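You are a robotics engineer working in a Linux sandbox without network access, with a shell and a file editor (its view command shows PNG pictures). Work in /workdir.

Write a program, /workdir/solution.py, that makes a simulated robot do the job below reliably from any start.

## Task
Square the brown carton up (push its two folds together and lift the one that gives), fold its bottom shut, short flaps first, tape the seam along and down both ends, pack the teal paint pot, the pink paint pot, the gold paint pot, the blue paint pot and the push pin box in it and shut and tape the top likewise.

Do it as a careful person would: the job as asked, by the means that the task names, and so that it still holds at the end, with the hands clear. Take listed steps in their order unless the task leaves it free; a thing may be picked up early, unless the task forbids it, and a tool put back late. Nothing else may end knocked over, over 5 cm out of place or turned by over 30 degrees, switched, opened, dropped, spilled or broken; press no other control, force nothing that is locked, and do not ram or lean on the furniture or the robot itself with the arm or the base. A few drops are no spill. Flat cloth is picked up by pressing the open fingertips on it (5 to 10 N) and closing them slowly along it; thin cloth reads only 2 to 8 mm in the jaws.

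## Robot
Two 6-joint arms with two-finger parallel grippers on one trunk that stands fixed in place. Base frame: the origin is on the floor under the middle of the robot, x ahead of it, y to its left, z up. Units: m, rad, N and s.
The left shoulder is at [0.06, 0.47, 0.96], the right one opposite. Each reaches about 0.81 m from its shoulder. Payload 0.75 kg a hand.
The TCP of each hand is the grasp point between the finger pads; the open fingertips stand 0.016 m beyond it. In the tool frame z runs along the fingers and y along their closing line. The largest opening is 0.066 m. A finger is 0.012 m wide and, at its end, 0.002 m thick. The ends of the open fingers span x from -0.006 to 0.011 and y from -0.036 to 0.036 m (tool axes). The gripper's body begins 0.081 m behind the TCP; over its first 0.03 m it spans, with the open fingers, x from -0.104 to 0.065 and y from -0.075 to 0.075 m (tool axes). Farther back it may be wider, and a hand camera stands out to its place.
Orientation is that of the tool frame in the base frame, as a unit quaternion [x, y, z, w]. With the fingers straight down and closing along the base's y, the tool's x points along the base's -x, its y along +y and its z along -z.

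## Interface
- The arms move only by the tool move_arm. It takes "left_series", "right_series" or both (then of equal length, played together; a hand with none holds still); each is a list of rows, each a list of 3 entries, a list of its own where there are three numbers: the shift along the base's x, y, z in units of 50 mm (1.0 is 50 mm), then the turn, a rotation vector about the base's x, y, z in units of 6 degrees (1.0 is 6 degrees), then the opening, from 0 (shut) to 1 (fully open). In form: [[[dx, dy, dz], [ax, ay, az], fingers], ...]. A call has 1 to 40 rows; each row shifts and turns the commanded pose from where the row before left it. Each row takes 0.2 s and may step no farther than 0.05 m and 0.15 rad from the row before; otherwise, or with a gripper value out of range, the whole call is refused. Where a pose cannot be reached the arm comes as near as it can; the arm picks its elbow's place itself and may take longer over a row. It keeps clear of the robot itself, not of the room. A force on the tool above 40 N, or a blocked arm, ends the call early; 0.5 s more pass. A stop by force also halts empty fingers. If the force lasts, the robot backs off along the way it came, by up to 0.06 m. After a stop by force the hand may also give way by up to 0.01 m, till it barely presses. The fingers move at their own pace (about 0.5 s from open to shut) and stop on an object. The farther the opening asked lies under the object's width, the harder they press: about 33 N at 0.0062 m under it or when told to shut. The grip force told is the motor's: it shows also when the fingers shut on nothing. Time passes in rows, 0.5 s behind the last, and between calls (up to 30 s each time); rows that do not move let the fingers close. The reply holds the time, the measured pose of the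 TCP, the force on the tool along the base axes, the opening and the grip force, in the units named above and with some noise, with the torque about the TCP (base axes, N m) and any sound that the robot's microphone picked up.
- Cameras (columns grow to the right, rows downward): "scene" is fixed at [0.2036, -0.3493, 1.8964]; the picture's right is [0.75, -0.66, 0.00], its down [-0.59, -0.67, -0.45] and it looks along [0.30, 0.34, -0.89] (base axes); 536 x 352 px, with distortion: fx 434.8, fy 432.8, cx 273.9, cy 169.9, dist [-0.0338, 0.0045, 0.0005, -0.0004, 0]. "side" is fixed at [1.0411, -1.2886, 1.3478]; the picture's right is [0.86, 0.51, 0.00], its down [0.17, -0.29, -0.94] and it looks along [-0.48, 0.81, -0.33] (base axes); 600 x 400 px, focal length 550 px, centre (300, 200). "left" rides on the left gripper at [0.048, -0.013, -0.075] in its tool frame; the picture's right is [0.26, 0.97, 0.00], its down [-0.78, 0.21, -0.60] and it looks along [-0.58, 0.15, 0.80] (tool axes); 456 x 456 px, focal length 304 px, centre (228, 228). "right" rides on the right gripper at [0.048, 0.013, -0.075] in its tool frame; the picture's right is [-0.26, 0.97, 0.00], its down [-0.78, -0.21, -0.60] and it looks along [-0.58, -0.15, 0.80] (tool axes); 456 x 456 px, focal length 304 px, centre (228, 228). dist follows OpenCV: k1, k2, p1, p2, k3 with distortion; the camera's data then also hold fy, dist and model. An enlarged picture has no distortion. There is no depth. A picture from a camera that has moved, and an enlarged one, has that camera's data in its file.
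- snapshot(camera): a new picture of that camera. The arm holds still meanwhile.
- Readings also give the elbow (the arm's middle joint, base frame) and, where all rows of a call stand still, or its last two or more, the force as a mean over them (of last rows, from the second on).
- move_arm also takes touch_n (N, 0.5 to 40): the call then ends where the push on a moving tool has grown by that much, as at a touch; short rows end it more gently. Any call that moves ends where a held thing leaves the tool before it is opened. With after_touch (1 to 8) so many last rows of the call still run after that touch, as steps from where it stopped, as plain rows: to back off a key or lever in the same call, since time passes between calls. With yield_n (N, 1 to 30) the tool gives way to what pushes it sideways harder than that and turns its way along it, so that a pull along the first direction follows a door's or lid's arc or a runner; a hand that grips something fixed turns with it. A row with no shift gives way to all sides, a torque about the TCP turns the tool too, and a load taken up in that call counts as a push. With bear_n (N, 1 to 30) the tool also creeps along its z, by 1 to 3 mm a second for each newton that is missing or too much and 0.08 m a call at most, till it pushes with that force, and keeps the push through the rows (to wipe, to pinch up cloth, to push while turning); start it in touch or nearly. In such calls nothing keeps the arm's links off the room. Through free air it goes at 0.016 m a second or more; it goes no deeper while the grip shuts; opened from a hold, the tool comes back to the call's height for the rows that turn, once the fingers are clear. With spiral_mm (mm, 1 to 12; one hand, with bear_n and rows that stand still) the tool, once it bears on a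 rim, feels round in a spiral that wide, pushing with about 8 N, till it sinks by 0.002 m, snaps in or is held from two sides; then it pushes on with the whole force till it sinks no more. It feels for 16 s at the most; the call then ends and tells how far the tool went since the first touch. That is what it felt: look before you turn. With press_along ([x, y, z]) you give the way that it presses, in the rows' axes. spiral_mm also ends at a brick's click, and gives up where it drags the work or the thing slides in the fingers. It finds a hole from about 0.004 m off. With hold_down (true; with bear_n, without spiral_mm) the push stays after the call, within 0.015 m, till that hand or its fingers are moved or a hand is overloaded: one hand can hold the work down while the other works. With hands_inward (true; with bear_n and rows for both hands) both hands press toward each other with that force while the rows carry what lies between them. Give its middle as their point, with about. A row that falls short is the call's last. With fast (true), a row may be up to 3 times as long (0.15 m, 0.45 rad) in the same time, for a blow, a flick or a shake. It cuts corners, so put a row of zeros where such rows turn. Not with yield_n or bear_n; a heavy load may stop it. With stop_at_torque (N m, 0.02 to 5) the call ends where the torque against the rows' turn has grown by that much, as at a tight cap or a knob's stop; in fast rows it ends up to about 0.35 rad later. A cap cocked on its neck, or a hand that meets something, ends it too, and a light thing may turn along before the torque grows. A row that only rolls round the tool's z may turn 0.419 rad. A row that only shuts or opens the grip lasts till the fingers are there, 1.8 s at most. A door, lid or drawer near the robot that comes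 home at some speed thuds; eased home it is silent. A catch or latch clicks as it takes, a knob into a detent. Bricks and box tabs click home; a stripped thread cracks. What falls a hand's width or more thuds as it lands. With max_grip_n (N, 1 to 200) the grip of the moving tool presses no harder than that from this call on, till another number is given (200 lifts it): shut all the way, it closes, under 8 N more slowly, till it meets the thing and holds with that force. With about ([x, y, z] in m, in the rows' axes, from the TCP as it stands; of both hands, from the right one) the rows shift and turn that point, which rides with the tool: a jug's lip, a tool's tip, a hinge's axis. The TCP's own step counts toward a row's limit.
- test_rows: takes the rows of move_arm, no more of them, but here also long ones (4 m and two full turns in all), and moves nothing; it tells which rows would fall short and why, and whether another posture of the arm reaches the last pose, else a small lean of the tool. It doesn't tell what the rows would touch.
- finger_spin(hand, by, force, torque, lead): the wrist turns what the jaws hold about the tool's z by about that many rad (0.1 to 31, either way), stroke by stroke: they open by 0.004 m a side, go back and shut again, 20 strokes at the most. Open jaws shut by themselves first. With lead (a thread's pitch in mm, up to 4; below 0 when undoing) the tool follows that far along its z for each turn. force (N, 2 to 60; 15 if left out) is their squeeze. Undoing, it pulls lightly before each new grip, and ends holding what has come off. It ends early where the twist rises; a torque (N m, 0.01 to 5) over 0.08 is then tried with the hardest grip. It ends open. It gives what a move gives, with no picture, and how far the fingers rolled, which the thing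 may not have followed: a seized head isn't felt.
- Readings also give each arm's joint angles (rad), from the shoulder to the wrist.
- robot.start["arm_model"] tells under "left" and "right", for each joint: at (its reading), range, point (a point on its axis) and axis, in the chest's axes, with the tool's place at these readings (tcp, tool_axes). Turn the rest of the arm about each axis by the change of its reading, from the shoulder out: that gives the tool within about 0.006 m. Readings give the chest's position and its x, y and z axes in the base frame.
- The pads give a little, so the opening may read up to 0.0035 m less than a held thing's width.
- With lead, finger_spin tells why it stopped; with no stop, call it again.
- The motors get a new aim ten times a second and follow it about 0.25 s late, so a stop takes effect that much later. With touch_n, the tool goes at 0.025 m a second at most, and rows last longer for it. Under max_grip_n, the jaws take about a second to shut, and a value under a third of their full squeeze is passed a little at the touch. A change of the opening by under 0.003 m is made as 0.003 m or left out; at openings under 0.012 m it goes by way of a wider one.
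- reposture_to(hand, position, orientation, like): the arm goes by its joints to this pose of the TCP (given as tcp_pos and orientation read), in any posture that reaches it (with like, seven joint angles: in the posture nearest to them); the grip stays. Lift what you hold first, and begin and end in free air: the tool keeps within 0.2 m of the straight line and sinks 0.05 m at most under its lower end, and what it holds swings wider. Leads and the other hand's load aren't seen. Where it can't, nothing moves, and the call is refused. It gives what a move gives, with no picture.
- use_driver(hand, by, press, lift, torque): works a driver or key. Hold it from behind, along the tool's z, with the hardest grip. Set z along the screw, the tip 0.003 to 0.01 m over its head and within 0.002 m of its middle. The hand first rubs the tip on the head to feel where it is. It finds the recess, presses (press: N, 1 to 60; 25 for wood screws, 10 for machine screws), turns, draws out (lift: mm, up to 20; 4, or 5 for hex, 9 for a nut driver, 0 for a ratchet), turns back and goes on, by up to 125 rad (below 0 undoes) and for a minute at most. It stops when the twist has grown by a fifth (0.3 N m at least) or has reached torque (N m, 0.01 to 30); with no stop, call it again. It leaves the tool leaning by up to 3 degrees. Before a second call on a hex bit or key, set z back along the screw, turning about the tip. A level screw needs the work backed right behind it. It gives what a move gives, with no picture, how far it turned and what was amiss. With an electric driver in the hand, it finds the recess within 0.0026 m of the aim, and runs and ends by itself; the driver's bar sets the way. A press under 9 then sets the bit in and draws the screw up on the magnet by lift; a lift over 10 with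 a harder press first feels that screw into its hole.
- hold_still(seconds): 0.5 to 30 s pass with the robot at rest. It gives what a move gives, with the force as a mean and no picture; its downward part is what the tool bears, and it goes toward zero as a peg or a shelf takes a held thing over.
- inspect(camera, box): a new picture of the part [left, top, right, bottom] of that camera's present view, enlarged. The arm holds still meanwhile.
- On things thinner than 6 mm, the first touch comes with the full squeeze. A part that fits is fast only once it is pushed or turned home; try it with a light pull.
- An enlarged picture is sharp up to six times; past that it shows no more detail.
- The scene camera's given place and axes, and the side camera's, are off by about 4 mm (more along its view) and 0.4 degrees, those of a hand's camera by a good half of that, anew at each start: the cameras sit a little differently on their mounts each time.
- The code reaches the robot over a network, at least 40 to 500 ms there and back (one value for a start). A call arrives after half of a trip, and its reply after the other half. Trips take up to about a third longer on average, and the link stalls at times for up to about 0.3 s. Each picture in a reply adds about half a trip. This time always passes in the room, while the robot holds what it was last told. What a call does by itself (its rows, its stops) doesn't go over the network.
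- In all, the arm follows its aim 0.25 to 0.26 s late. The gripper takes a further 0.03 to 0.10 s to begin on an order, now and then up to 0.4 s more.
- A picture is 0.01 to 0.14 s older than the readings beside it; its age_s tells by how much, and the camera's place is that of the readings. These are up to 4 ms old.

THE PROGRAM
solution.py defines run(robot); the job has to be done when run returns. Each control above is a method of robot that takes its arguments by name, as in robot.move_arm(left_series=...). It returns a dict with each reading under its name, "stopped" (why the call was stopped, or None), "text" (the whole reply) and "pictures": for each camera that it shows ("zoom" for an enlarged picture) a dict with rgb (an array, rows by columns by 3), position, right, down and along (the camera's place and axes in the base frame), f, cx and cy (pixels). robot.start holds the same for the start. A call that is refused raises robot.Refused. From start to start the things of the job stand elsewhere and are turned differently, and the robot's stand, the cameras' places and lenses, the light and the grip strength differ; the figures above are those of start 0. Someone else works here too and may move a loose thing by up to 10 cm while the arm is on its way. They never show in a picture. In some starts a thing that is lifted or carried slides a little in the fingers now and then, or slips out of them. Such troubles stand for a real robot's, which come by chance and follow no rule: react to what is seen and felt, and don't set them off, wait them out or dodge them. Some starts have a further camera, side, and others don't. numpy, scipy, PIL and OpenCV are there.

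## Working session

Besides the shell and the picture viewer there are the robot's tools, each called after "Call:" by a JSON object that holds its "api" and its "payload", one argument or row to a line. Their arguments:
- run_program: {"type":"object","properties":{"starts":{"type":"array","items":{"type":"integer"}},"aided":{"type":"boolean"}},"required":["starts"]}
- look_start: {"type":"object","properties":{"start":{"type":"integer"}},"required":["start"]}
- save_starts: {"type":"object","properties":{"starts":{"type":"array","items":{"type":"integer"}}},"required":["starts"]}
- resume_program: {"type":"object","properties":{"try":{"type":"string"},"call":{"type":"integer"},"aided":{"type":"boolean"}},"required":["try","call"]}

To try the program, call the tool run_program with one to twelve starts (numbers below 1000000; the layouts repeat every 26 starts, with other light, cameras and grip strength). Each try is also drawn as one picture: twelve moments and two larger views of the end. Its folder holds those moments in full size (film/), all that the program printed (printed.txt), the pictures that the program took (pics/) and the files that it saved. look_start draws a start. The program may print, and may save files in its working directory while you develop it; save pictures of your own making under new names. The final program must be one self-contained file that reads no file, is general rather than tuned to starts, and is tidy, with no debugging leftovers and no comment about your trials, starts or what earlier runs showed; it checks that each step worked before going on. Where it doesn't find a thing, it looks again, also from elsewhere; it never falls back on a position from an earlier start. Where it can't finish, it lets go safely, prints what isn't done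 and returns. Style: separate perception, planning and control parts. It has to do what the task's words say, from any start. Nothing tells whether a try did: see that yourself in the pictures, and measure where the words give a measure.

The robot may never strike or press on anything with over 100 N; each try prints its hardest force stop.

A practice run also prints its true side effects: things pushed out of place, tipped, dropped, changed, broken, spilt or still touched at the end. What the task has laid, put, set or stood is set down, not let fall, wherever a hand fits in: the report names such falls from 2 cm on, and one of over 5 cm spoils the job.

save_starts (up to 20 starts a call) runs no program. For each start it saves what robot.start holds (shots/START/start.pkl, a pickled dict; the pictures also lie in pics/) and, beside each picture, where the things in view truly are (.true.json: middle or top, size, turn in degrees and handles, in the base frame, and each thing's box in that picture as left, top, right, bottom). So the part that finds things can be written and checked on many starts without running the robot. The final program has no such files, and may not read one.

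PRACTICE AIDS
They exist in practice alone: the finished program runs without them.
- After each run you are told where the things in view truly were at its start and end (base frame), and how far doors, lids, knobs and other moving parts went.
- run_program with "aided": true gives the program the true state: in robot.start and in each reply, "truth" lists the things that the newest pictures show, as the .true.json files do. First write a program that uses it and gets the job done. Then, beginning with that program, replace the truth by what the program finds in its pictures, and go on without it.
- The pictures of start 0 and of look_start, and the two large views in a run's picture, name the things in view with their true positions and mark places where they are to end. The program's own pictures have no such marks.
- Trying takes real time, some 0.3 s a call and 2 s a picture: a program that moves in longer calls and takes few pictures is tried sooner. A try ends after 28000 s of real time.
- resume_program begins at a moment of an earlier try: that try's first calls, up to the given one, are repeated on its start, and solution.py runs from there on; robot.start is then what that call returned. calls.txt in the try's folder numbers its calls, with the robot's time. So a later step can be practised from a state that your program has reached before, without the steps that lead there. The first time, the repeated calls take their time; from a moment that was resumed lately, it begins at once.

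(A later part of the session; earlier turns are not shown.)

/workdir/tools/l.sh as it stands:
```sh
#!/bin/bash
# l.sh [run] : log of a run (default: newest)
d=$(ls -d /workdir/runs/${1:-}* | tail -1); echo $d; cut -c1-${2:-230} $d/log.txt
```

```bash
cd /workdir; sed -n 216,460p src/j_job.py; cat dev/t6.py
```

```text
        self.rig.follow({arm: way[-1:] for arm, way in ways.items()})
        self.world.put(states[-1])
        self.look_again(CARTON, *self.arms, corner=0.03, flaps={(wall, TOP): 0.1 for wall in WALLS})

    # Packing

    def packing_room(self, arm, opening, *touching):
        return self.room(arm, opening, ("table",) + touching, [(wall, BOTTOM) for wall in WALLS])

    def packing_grips(self, arm, name):
        """The leans and rolls of the tool with which a thing goes into the carton easily, best first."""
        thing, options = self.world[name], []
        for lean, roll in itertools.product(np.radians((14, 20) if name == PINS else (26, 32)), EITHER_ROLL):
            hold = (grasp(thing, lean, thing.pose.yaw + np.pi / 2) @ roll).inverse() @ thing.pose
            room = self.packing_room(arm, RELEASE_OPENING, name).carrying(filling(thing.changed(hold).boxes()))
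            options += [(score, lean, roll) for score, _ in ranked_ways(room, packing_ways(self.carton, name, hold), None, 0.002, AS_GIVEN, 1)]
        if not options:
            raise Trouble(f"there is no room for the {name}")
        return [option[1:] for option in sorted(options, key=lambda option: -option[0])]

    def put_in(self, name):
        arm = self.arm_for(name)
        grips = self.packing_grips(arm, name)

        def pick():
            for lean, roll in grips:
                with contextlib.suppress(Trouble):
                    return {arm: self.plan(arm, grasp_ways(self.world[name], lean), FULL_OPENING, ["table"], [name], rolls=(roll,))}
            self.shift_item(name, WORK_SPACE + self.world[name].boxes())
            raise Trouble(f"the {name} had to be set where it is easier to take")

        grip, = self.approach(name, pick, FULL_OPENING)[arm]
        hold = self.take(arm, name, grip)
        self.world.things.pop(name)
        self.rig.follow({arm: [grip.shifted(UP * 0.06)]})

        def plan():
            way = best_way(self.packing_room(arm, RELEASE_OPENING), packing_ways(self.carton, name, hold), arm.goal, 0.002, AS_GIVEN)
            if way is None:
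                raise Trouble(f"there is no room for the {name}")
            return {arm: way}

        self.travel(arm, plan()[arm][0])
        print("hold", mm(hold.p), dg(rotvec_of(hold.R)))
        hold = self.look_at_load(arm, name, hold)
        print("hold", mm(hold.p), dg(rotvec_of(hold.R)), TRUE.get(name, {}).get("centre"), TRUE.get(name, {}).get("tilt"))
        down, = self.approach(CARTON, plan, 0, flaps={(wall, TOP): 0.04 for wall in WALLS})[arm]
        above = arm.target
        print("gap", mm(self.packing_room(arm, RELEASE_OPENING).clearance(arm.linkage.joints(through([above, down]))).min()), m0(self.carton.floor.inverse()((down @ hold).p)), dg(math.acos(-down.R[2, 2])))
        self.rig.follow({arm: [above.moved(above.gap_to(down) * 0.7)]})
        self.rig.settle(arm)
        self.rig.follow({arm: [down]}, 0.008, pushes={arm: -UP * 1.5})
        print("down", mm(arm.pose.p - down.p), TRUE.get(name, {}).get("foot_top_z"), TRUE.get(name, {}).get("tilt"), TRUE.get("brown carton", {}).get("centre"), angles_())
        if arm.pose.p[2] - down.p[2] > 0.012:
            raise Trouble(f"the {name} does not reach the carton's floor")
        self.check_hold(arm, name)
        self.rig.grip({arm: RELEASE_OPENING})
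        arm.unload()
        self.world.put(Thing(name, Pose.on_level(*(arm.pose @ hold).p[:2], (down @ hold).p[2], (arm.pose @ hold).yaw)))
        self.rig.follow({arm: [above]}, pushes={arm: NO_PUSH})
        self.look_again(name, arm)

    def nudge(self, name):
        pot = self.world[name]
        arm = self.left if pot.pose.p[1] < self.carton.pose.p[1] else self.right
        way = best_way(self.packing_room(arm, 0, name), nudging_ways(self.carton, pot), arm.goal, 0)
        if way is None:
            raise Trouble(f"the fingers do not get beside the {name}")
        above, start, end, _ = way
        print("gap", mm(self.packing_room(arm, 0, name).clearance(arm.linkage.joints(through(way))).min()), dg(math.acos(-start.R[2, 2])))
        self.travel(arm, above, 0)
        self.rig.follow({arm: [start]})
        self.rig.settle(arm)
        self.rig.grip({arm: FULL_OPENING})
        self.rig.follow({arm: [end]}, 0.005, pushes={arm: unit(end.p - start.p)})
        arm.opening = 0.04
        self.rig.follow({arm: [start, above]}, pushes={arm: NO_PUSH})
        floor = self.carton.floor
        along = floor.inverse()(pot.pose.p)[0]
        self.world.put(pot.slid(*floor.R[:2, 0] * (math.copysign(POT_CORNER, along) - along), 0))
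        self.look_again(name, arm)

    def pack(self):
        for name in ITEMS:
            if self.rig.other(self.arm_for(name)).pose.p[1] ** 2 < 0.1:
                self.park(self.rig.other(self.arm_for(name)))
            self.persist(f"packing the {name}", lambda: self.carton.holds(self.world[name]), lambda: self.put_in(name), 2)
            self.world.packed.add(name)
            if name in POTS:
                self.persist(f"pushing the {name} into its corner", lambda: abs(self.carton.floor.inverse()(
                    self.world[name].pose.p)[0]) > POT_CORNER - 0.009, lambda: self.nudge(name), 2)

    # Taping

    def take_gun(self):
        """Grips the gun's handle lightly, so that the gun swings nose down as it is raised, and then firmly."""
        arm = self.right
        way = self.approach(GUN, lambda: {arm: self.plan(
            arm, raising_gun_ways(self.world[GUN]), GUN_OPENING, ["table"], [GUN], rolls=AS_GIVEN)}, GUN_OPENING)[arm]
        self.rig.follow({arm: way[:1]}, 0.012)
        self.rig.bear({arm: -UP * 2})
        way = [pose.shifted(UP * (arm.pose.p[2] + 0.0015 - way[0].p[2])) for pose in way]
        self.rig.follow({arm: way[:1]}, 0.001, pushes={arm: NO_PUSH})
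        self.rig.grip({arm: 0}, 10)
        self.check_hold(arm, GUN)
        self.rig.follow({arm: way[1:-1]}, 0.012, pushes={arm: UP * 2})
        self.rig.grip({arm: 0})
        self.gun_place = self.world.things.pop(GUN).pose
        self.hold_gun(way[-2].inverse() @ on_its_nose(self.gun_place, GUN_TILT) @ Pose(EX * GUN_CREEP))
        self.rig.follow({arm: way[-1:]}, 0.012, pushes={arm: NO_PUSH})
        self.check_hold(arm, GUN)

    def hold_gun(self, hold):
        arm, self.hold = self.right, hold
        arm.load, arm.weight, arm.centre, arm.contact = filling(Thing(GUN, hold).boxes()), GUN_WEIGHT, hold(GUN_CENTRE), hold(ROLLER)

    def look_at_gun(self, *views):
        """Measures how the gun lies in the right hand, with the scene camera and in some further views."""
        arm = self.right
        self.check_hold(arm, GUN)
        gun = Thing(GUN, arm.pose @ self.hold)
        views = [view for view in views if view] + [self.rig.scene_view(gun.pose.p, 0.22)]
        gun, fit = measure(views, gun, self.world.boxes(), gun.slips_in(arm.pose, 0.008, 0.06))
        if fit.share < 0.28:
            raise Trouble("the gun does not lie in the hand as it should")
        self.hold_gun(arm.pose.inverse() @ gun.pose)

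    def return_gun(self):
        """Sets the gun's nose down where it lay and lets it swing flat."""
        arm = self.right

        def plan():
            way = best_way(self.room(arm, touching=["table"]).carrying(NO_LOAD), lowering_gun_ways(self.gun_place, self.hold), arm.goal, rolls=AS_GIVEN)
            if way is None:
                raise Trouble("the gun cannot be put back")
            return way

        way = plan()
        self.travel(arm, way[0])
        print(gun_true_(self))
        self.look_at_gun()
        print(gun_true_(self))
        way = plan()
        self.rig.follow({arm: way[:2]}, 0.008)
        self.check_hold(arm, GUN)
        arm.unload()
        self.rig.grip({arm: 0}, 10)
        self.rig.follow({arm: way[2:-1]}, 0.012)
        self.rig.grip({arm: GUN_OPENING})
        self.rig.follow({arm: way[-1:]})
        self.world.put(Thing(GUN, self.gun_place))
        self.look_again(GUN, arm)

    def gun_balls(self, seam, places):
        """The balls that the right arm and the gun fill at some places of the seam."""
        q = self.right.linkage.joints([seam.gun_at(place) @ self.hold.inverse() for place in places])
        if not joint_margin(q).min() > 0:
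            raise Trouble("the gun cannot be led along the seam")
        middles, radii = self.right.linkage.balls(q, self.right.width, self.right.load)
        return middles.reshape(-1, 3), np.tile(radii, len(q))

    def roll_tape(self, seam, until):
        """Presses the roller on, step by step from where it is found to be, and draws it as far as a place of the seam.

        The gun rocks in the fingers as it is pressed, so its hold is corrected by what each flat face tells.
        """
        arm, pull, place = self.right, 2.0, -np.inf
        for _ in range(36):
            self.check_hold(arm, GUN)
            roller = arm.pose(arm.contact)
            place = max(place, seam.nearest(roller))
            middle, outward, _ = seam.at(place)
            print("tape", m0(place), m0(seam.frame.inverse()(arm.pose(arm.contact))), round(pull, 1), m0(arm.width), gun_true_(self, seam))
            if not seam.is_near_edge(place):
                self.hold_gun(self.hold.shifted(outward @ arm.pose.R * ((middle - roller) @ outward)))
            if place > until - 0.003:
                return
            ahead = min(place + (0.008 if seam.is_near_edge(place) else 0.016), until + 0.003)
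            _, outward, onward = seam.at(place - 0.002)
            press = ROLLER_PRESS * (0.55 if seam.is_near_edge(ahead) else 1)
            self.rig.follow({arm: [seam.gun_at(ahead) @ self.hold.inverse()]}, 0.008, pushes={arm: onward * pull - outward * press})
            pull = np.clip(pull + 0.4 * arm.missing(seam.at(ahead)[2])[1], 0, 6)
        raise Trouble("the gun sticks")

    def tape_stroke(self):
        """Holds the flaps shut with the left hand and draws the tape up the far end, along the seam and down the near end."""
        left, right, end = self.left, self.right, self.carton.upper_end
        flaps = [(wall, end) for wall in WALLS]
        seam = Seam(self.carton)
        self.travel(right, seam.gun_at(Seam.START, 0.045).shifted(UP * 0.02) @ self.hold.inverse())
        self.look_at_gun(self.glance(left, right.pose(self.hold((0.07, 0, 0))), 0.3, 0.15, leaning(seam.frame.R[:, 0], rad(65))))
        print("free", m0(seam.frame.inverse()(right.pose(right.contact))), gun_true_(self, seam), gun_true_(self))
        hanging = self.hold
        astride = self.approach(CARTON, lambda: {left: self.plan(
            left, astride_ways(Seam(self.carton)), FULL_OPENING, WALLS, flaps, self.gun_balls(Seam(self.carton), (Seam.START, -0.12, Seam.CAUGHT)))},
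            FULL_OPENING, flaps=dict.fromkeys(flaps, 0.1))[left]
        self.rig.follow({left: astride}, 0.008, pushes={left: -UP * 8})
        self.rig.press({left: -UP * HOLD_DOWN})
        self.world.put(self.carton.changed(flaps=dict.fromkeys(flaps, np.pi / 2)))
        seam = Seam(self.look_again(CARTON, left, corner=0.02))
        self.rig.follow({right: [seam.gun_at(Seam.START, 0.012) @ self.hold.inverse()]}, 0.01)
        self.rig.settle(right)
        self.rig.sounds.clear()
        print("free", m0(seam.frame.inverse()(right.pose(right.contact))), gun_true_(self, seam), gun_true_(self))
        self.rig.follow({right: [seam.gun_at(Seam.START) @ self.hold.inverse()]}, 0.002, pushes={right: -seam.frame.R[:, 0] * ROLLER_PRESS})
        side_(self, self.carton.pose.p + UP * .05, .2)
        self.roll_tape(seam, Seam.CAUGHT)
        side_(self, self.carton.pose.p + UP * .05, .2)

        self.rig.press({left: NO_PUSH})
        self.rig.follow({left: [backed(left.target, 0.04)]})
        way = self.plan(left, side_hold_ways(seam), 0, WALLS, flaps, self.gun_balls(seam, np.linspace(Seam.CAUGHT, Seam.END, 8)))
        self.travel(left, way[0], 0)
        self.rig.follow({left: way[1:]}, 0.008)
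        self.rig.press({left: -UP * HOLD_DOWN})
        seam = Seam(self.look_again(CARTON, left))
        self.roll_tape(seam, Seam.OVER)
        self.hold_gun(hanging)
        self.roll_tape(seam, Seam.END)
        side_(self, self.carton.pose.p + UP * .05, .2)
        for k, pitch in enumerate(degrees(-57, -19, 7), 1):
            self.rig.follow({right: [seam.gun_at(Seam.END + 0.002 * k, 0, pitch) @ self.hold.inverse()]}, 0.008,
                            pushes={right: seam.frame.R[:, 0] * ROLLER_PRESS - UP * 3})
            print("cut", dg(pitch), mm(seam.frame.inverse()(right.pose(right.contact))), gun_true_(self, seam))
            if any("snap" in sound for sound in self.rig.sounds):
                break
        self.rig.press({right: NO_PUSH})
        away = seam.gun_at(Seam.END, 0.03, pitch) @ self.hold.inverse()
        self.rig.follow({right: [away, away.shifted(UP * 0.09)]}, 0.01)
        self.rig.press({left: NO_PUSH})
        self.rig.follow({left: way[:1]})
        side_(self, self.carton.pose.p + UP * .05, .2)
RESUME=('109_start4','splayed')
def trial(job):
    DRAW[0]=1; job.world.packed=set()
    job.pack(); checkpoint(job,'packed')
```

```bash
cd /workdir; ls runs | tail -3; cat tools/lt.sh; cat tools/dry2.py; cat tools/dry_extra.py; cat tools/sub.py
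```

```text
108_start4
109_start4
110_start4
#!/bin/bash
/workdir/tools/l.sh "$1" ${2:-150} | sed 's/ *heard: rip.*/ rip/' | awk '{if ($2=="rip") printf "r "; else print}' | head -${3:-70}
"""kinematic dry run: dry2.py 'layouts' step step ..."""
exec(open('/workdir/tools/dv.py').read())
import traceback
START=pickle.load(open('/workdir/shots/20/start.pkl','rb'))
class Fake:
    start=START; Refused=KeyError
STAT={}
def play(self,tracks,pushes=None,**o):
    job=JOB[0]; STAT['calls']=STAT.get('calls',0)+1; STAT['rows']=STAT.get('rows',0)+len(next(iter(tracks.values())))
    Q={a:np.array(tracks[a]) if a in tracks else a.goal[None] for a in job.arms}
    for arm,t in tracks.items():
        t=np.array(t); arm.goal=arm.q=t[-1]; arm.push=(pushes or {}).get(arm,arm.push)
        STAT['m'+arm.hand[0]]=min(STAT.get('m'+arm.hand[0],9),joint_margin(t).min())
        arm.width=arm.opening if arm.opening>0 else WIDTH(arm)
        B=job.world.boxes(); m,r=arm.linkage.balls(t,arm.width,arm.load); d=(Boxes(B).distance(m)-r[:,None]).min(0)
        nf=FINGER_BALLS+len(arm.load)
        for k,b in enumerate(B):
            n=b.name if b.name in job.world.things or b.name in('deck','table') else 'carton'
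            own=n=='table' or n=='carton' or (n!='deck' and np.linalg.norm(job.world[n].pose.p-job.world[n].pose.p*0-arm.pose.p)<(.2 if n==GUN else .09)) or n==HELD.get(arm)
            if n=='carton' and not CARTON_TOO[0]: continue
            g=d[nf:,k].min() if own else d[:,k].min(); key=arm.hand[0]+':'+n[:4]
            if g<.012: STAT[key]=min(STAT.get(key,9),g)
    g=ball_gap(*(a.linkage.balls(Q[a],a.width,a.load) for a in job.arms)).min()
    if g<.02: STAT['arms']=min(STAT.get('arms',9),g)
HELD={}; CARTON_TOO=[False]
def WIDTH(arm):
    job=JOB[0]
    if arm in HELD and (len(arm.load) or HELD[arm]==GUN and arm.width==.022): return .022 if HELD[arm]==GUN else .05
    for n in ITEMS:
        if n in job.world.things and n not in job.world.packed and np.linalg.norm(job.world[n].pose.p+UP*.03-arm.pose.p)<.02: HELD[arm]=n; return .05
    if GUN in job.world.things and np.linalg.norm(job.world[GUN].pose((-.046,-.018,-.014))-arm.pose.p)<.03: HELD[arm]=GUN; return .022
    return .003
Rig.play=play; Rig.wait=lambda s,t:None; Rig.anchor=lambda s:None
Rig.hand_view=lambda s,a:None; Rig.scene_view=lambda s,*a:None
bare_table=lambda v,s:np.ones(len(s),bool)
Worker.look_again=lambda s,name,*a,**k:s.world[name]
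JOB=[None]
if os.path.exists('tools/dry_extra.py'): exec(open('tools/dry_extra.py').read())
def dry(s,steps):
    job=JOB[0]=Job(Fake()); job.world=layout(s); job.park(); out=f'{s:2d}'
    for st in steps:
        STAT.clear(); t0=time.time(); quiet=st.startswith('_'); st=st.lstrip('_')
        try: eval('job.'+st+('' if '(' in st else '()'),{**globals(),'job':job})
        except Trouble as e: out+=f' | {st} TROUBLE {e}'; break
        if not quiet: out+=f' | {st[:9]} {time.time()-t0:.0f}s '+' '.join(f'{k} {v:.2f}' if k in('ml','mr') else f'{k} {v}' if k in ('calls','rows') else f'{k} {v*1e3:.0f}' for k,v in STAT.items() if k!='rows')
    print(out); return job
if __name__=='__main__':
    for s in (LAYOUTS if sys.argv[1]=='all' else eval(sys.argv[1]+',')): dry(s,sys.argv[2:])
side_=side=lambda *a,**k:None; angles_=lambda:''; TRUE={}; m0=mm=dg=lambda v:''
import builtins
def print(*a):
    if a and a[0] not in ('','z','span'): builtins.print(*a)
def stood(job,corner=34): job.world.put(standing_carton(*STAND_PLACE,.74,rad(corner)))
def upright(job,place=None):
    place=place or WORK_PLACE
    job.world.put(Carton(Pose.on_level(*place[:2],.74+LONG_HINGE+BOARD/2,place[2])@Pose(R=turn_about(0,np.pi)),np.pi/2,{(w,e):np.pi/2*(e==BOTTOM) for w in WALLS for e in (1,-1)}))
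Job.stood=stood; Job.upright=upright
def flaps(job,**k): job.world.put(job.carton.changed(flaps={(w,job.carton.upper_end):rad(a) for w,a in k.items()}))
def at(job,place): job.world.put(standing_carton(*place,.74))
Job.flaps=flaps; Job.at=at
_p=print
def print(*a):
    if a and not isinstance(a[0],int): _p(*a)
gun_true_=lambda *a:''
Job.look_at_gun=lambda s,*a:None
def print(*a):
    if a and not isinstance(a[0],int) and a[0] not in ('tape','cut') and a[-1] is not None: _p(*a)
def both(job): job.take_gun(); job.tape_stroke(); job.return_gun()
Job.both=both
def upright(job,place=None): job.world.put(upright_carton(*(place or WORK_PLACE),.74))
Job.upright=upright
Job.at=lambda job,place,d=(0,0,0): at(job,vec(*place)+vec(*d))
Job.look_at_load=lambda s,a,n,h:h
mm=m0=lambda v:' '.join(f'{x*1e3:.0f}' for x in np.ravel(v)); dg=lambda v:' '.join(f'{math.degrees(x):.0f}' for x in np.ravel(v))
def print(*a):
    if a and not isinstance(a[0],int) and a[0] not in (*QUIET,'tape','cut','hold','down','span','z','free','') and a[-1] is not None: builtins.print(*a)
QUIET=[]
def sub(f,a,b):
    f=f if '/' in f else __import__('glob').glob(f'/workdir/src/{f}*.py')[0]
    s=open(f).read(); assert s.count(a)==1,(f,a[:60],s.count(a)); open(f,'w').write(s.replace(a,b))
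def cut(f,a,b,new):
    """replace from the start of a up to (not including) b"""
    f=f if '/' in f else __import__('glob').glob(f'/workdir/src/{f}*.py')[0]
    s=open(f).read(); assert s.count(a)==1,(f,a[:60],s.count(a)); i=s.index(a); j=s.index(b,i+1) if b else len(s); open(f,'w').write(s[:i]+new+s[j:])
def add(f,new):
    f=__import__('glob').glob(f'/workdir/src/{f}*.py')[0]; open(f,'a').write(new)
```

```bash
cd /workdir; cut -c1-190 runs/110*/log.txt | head -90; ls runs/110*/
```

```text
#413    measure share 0.84 of 38 EST teal paint pot 329.1 354.4 739.8 yaw 0.2 TRUE ([0.331, 0.354, 0.76], -79.0, 0, True)
#421 hold 21.6 0.0 26.7 108.9 -109.3 -31.9
#422    measure share 0.67 of 52 EST teal paint pot 357.0 -35.3 937.4 yaw 150.3 TRUE ([0.36, -0.038, 0.958], 71.0, 0, True)
#422 hold 20.5 -1.2 27.2 109.3 -109.9 -31.7 [0.36, -0.038, 0.958] 0
#425    measure share 0.67 of 207 EST corner 88.8 bT=-18 bB=90 fT=-18 fB=90 lB=90 rB=90 front 395.4 -73.9 789.5 yaw -179.8 | TRUE bT=-18 fB=90 fT=-18 lW=89 rB=90 rW=89 front ([0.397, -0.078,
#428 gap 12.5 36 33 0 31.7
#432 down -3.7 0.3 -1.1 [0.747, 0.787] 0 [0.397, -0.078, 0.79] TRUE bB=90 fB=90 fT=-18 lB=90 lW=89 rB=90 rW=89
#435    measure share 0.00 of 0 EST teal paint pot 354.4 -31.2 747.2 yaw 149.9 TRUE ([0.357, -0.035, 0.767], 70.0, 0, True)
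#435    measure share 0.00 of 0 EST teal paint pot 134.4 -251.2 747.2 yaw 149.9 TRUE ([0.357, -0.035, 0.767], 70.0, 0, True)
#437    measure share 1.00 of 31 EST teal paint pot 355.7 -31.5 747.2 yaw 149.9 TRUE ([0.357, -0.035, 0.767], 70.0, 0, True)
#437 gap 6.8 28.0
#446    measure share 0.00 of 0 EST teal paint pot 319.8 -31.6 747.2 yaw 149.9 TRUE ([0.315, -0.036, 0.767], 70.0, 0, True)
#446    measure share 0.00 of 0 EST teal paint pot 99.8 -251.6 747.2 yaw 149.9 TRUE ([0.315, -0.036, 0.767], 70.0, 0, True)
#448    measure share 0.86 of 14 EST teal paint pot 313.2 -33.3 747.2 yaw 149.9 TRUE ([0.315, -0.036, 0.767], 70.0, 0, True)
#465 trouble with pushing the teal paint pot into its corner: the teal paint pot cannot be found
#471    measure share 0.97 of 38 EST pink paint pot 606.0 324.1 739.8 yaw 0.0 TRUE ([0.61, 0.322, 0.76], -102.0, 0, True)
#480 hold 19.4 0.0 30.3 19.8 -152.7 -5.0
#481    measure share 0.92 of 62 EST pink paint pot 405.3 5.6 935.5 yaw -74.6 TRUE ([0.408, 0.004, 0.955], -177.0, 0, True)
#481 hold 18.6 -1.4 30.7 19.8 -153.3 -5.0 [0.408, 0.004, 0.955] 0
#484    measure share 0.65 of 238 EST corner 88.8 bT=-18 bB=90 fT=-18 fB=90 lB=90 rB=90 front 393.6 -74.1 789.5 yaw -180.0 | TRUE bT=-18 fB=90 fT=-18 lB=90 lW=89 rW=89 front ([0.395, -0.079,
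#487 gap 8.2 -41 33 0 25.6
#490 down -0.1 1.5 -0.4 [0.747, 0.788] 0 [0.395, -0.079, 0.79] TRUE bB=90 fB=90 fT=-18 lB=90 lW=89 rB=90 rW=89
#493    measure share 1.00 of 17 EST pink paint pot 433.5 -31.6 747.2 yaw -66.3 TRUE ([0.436, -0.033, 0.767], -169.0, 0, True)
#493 gap 6.9 28.0
#500    measure share 0.00 of 0 EST pink paint pot 466.0 -31.6 747.2 yaw -66.3 TRUE ([0.474, -0.033, 0.767], -172.0, 0, True)
#500    measure share 0.17 of 6 EST pink paint pot 460.1 -60.2 747.2 yaw -66.3 TRUE ([0.474, -0.033, 0.767], -172.0, 0, True)
#502    measure share 0.90 of 30 EST pink paint pot 470.9 -30.8 747.2 yaw -66.3 TRUE ([0.474, -0.033, 0.767], -172.0, 0, True)
#504    measure share 0.74 of 38 EST gold paint pot 497.5 -306.1 739.8 yaw 0.0 TRUE ([0.499, -0.312, 0.76], -84.0, 0, True)
#511 hold 20.1 0.0 30.4 96.5 -124.8 -22.3
#512    measure share 0.88 of 57 EST gold paint pot 380.3 -47.1 933.6 yaw -15.3 TRUE ([0.383, -0.051, 0.953], -99.0, 1, True)
#512 hold 20.1 0.6 28.5 96.7 -125.1 -21.9 [0.383, -0.051, 0.953] 1
#515    measure share 0.80 of 257 EST corner 88.8 bT=-18 bB=90 fT=-18 fB=90 lB=90 rB=90 front 393.7 -73.7 789.5 yaw -179.8 | TRUE bT=-18 fB=90 fT=-18 lW=89 rB=90 rW=89 front ([0.395, -0.079,
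#518 gap 6.4 -36 -33 0 25.7
#522 down -0.1 1.5 0.5 [0.747, 0.787] 0 [0.395, -0.079, 0.79] TRUE bB=90 bT=-18 fB=90 lB=90 lW=89 rB=90 rW=89
#525    measure share 0.70 of 27 EST gold paint pot 428.8 37.0 747.2 yaw -15.4 TRUE ([0.43, 0.033, 0.767], -99.0, 0, True)
#525 gap 9.3 28.0
#531    measure share 0.62 of 21 EST gold paint pot 469.8 39.2 747.2 yaw -15.4 TRUE ([0.472, 0.037, 0.767], -96.0, 0, True)
#533    measure share 0.00 of 38 EST blue paint pot 736.8 -340.2 739.8 yaw 0.0 TRUE ([0.73, -0.413, 0.76], -106.0, 0, True)
#533    measure share 0.97 of 32 EST blue paint pot 731.1 -409.2 739.8 yaw 0.0 TRUE ([0.73, -0.413, 0.76], -106.0, 0, True)
#535    measure share 1.00 of 38 EST blue paint pot 730.7 -408.0 739.8 yaw 0.0 TRUE ([0.73, -0.413, 0.76], -106.0, 0, True)
#544 hold 20.5 0.0 29.4 -0.4 -153.7 -0.0
#545    measure share 0.86 of 56 EST blue paint pot 403.1 -43.9 935.3 yaw 120.4 TRUE ([0.405, -0.048, 0.954], 18.0, 6, True)
#545 hold 19.8 0.7 29.5 -0.3 -158.8 0.0 [0.405, -0.048, 0.954] 6
#545 trouble with packing the blue paint pot: there is no room for the blue paint pot
#547     heard: thud 
#548 Traceback (most recent call last):
  File "solution.py", line 2270, in run
    try: trial(job)
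         ~~~~~^^^^^
  File "solution.py", line 2295, in trial
    job.pack(); checkpoint(job,'packed')
    ~~~~~~~~^^
  File "solution.py", line 2041, in pack
    self.persist(f"packing the {name}", lambda: self.carton.holds(self.world[name]), lambda: self.put_in(name), 2)
    ~~~~~~~~~~~~^^^^^^^^^^^^^^^^^^^^^^^^^^^^^^^^^^^^^^^^^^^^^^^^^^^^^^^^^^^^^^^^^^^^^^^^^^^^^^^^^^^^^^^^^^^^^^^^^^
  File "solution.py", line 1659, in persist
    if done():
       ~~~~^^
  File "solution.py", line 2041, in <lambda>
    self.persist(f"packing the {name}", lambda: self.carton.holds(self.world[name]), lambda: self.put_in(name), 2)
                                                                  ~~~~~~~~~~^^^^^^
  File "solution.py", line 743, in __getitem__
    return self.things[name]
           ~~~~~~~~~~~^^^^^^
KeyError: 'blue paint pot'

#548 end, cpu 9.6 TRUE 
calls.txt
film
film.png
fit_413_teal0.png
fit_422_teal0.png
fit_425_cart0.png
fit_425_cart1.png
fit_435_teal0.png
fit_437_teal0.png
fit_446_teal0.png
fit_448_teal0.png
fit_471_pink0.png
fit_481_pink0.png
fit_484_cart0.png
fit_484_cart1.png
fit_493_pink0.png
fit_500_pink0.png
fit_502_pink0.png
fit_504_gold0.png
fit_512_gold0.png
fit_515_cart0.png
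fit_515_cart1.png
fit_525_gold0.png
fit_531_gold0.png
fit_533_blue0.png
fit_535_blue0.png
fit_545_blue0.png
log.txt
pics
printed.txt
rec.pkl
solution.py
```

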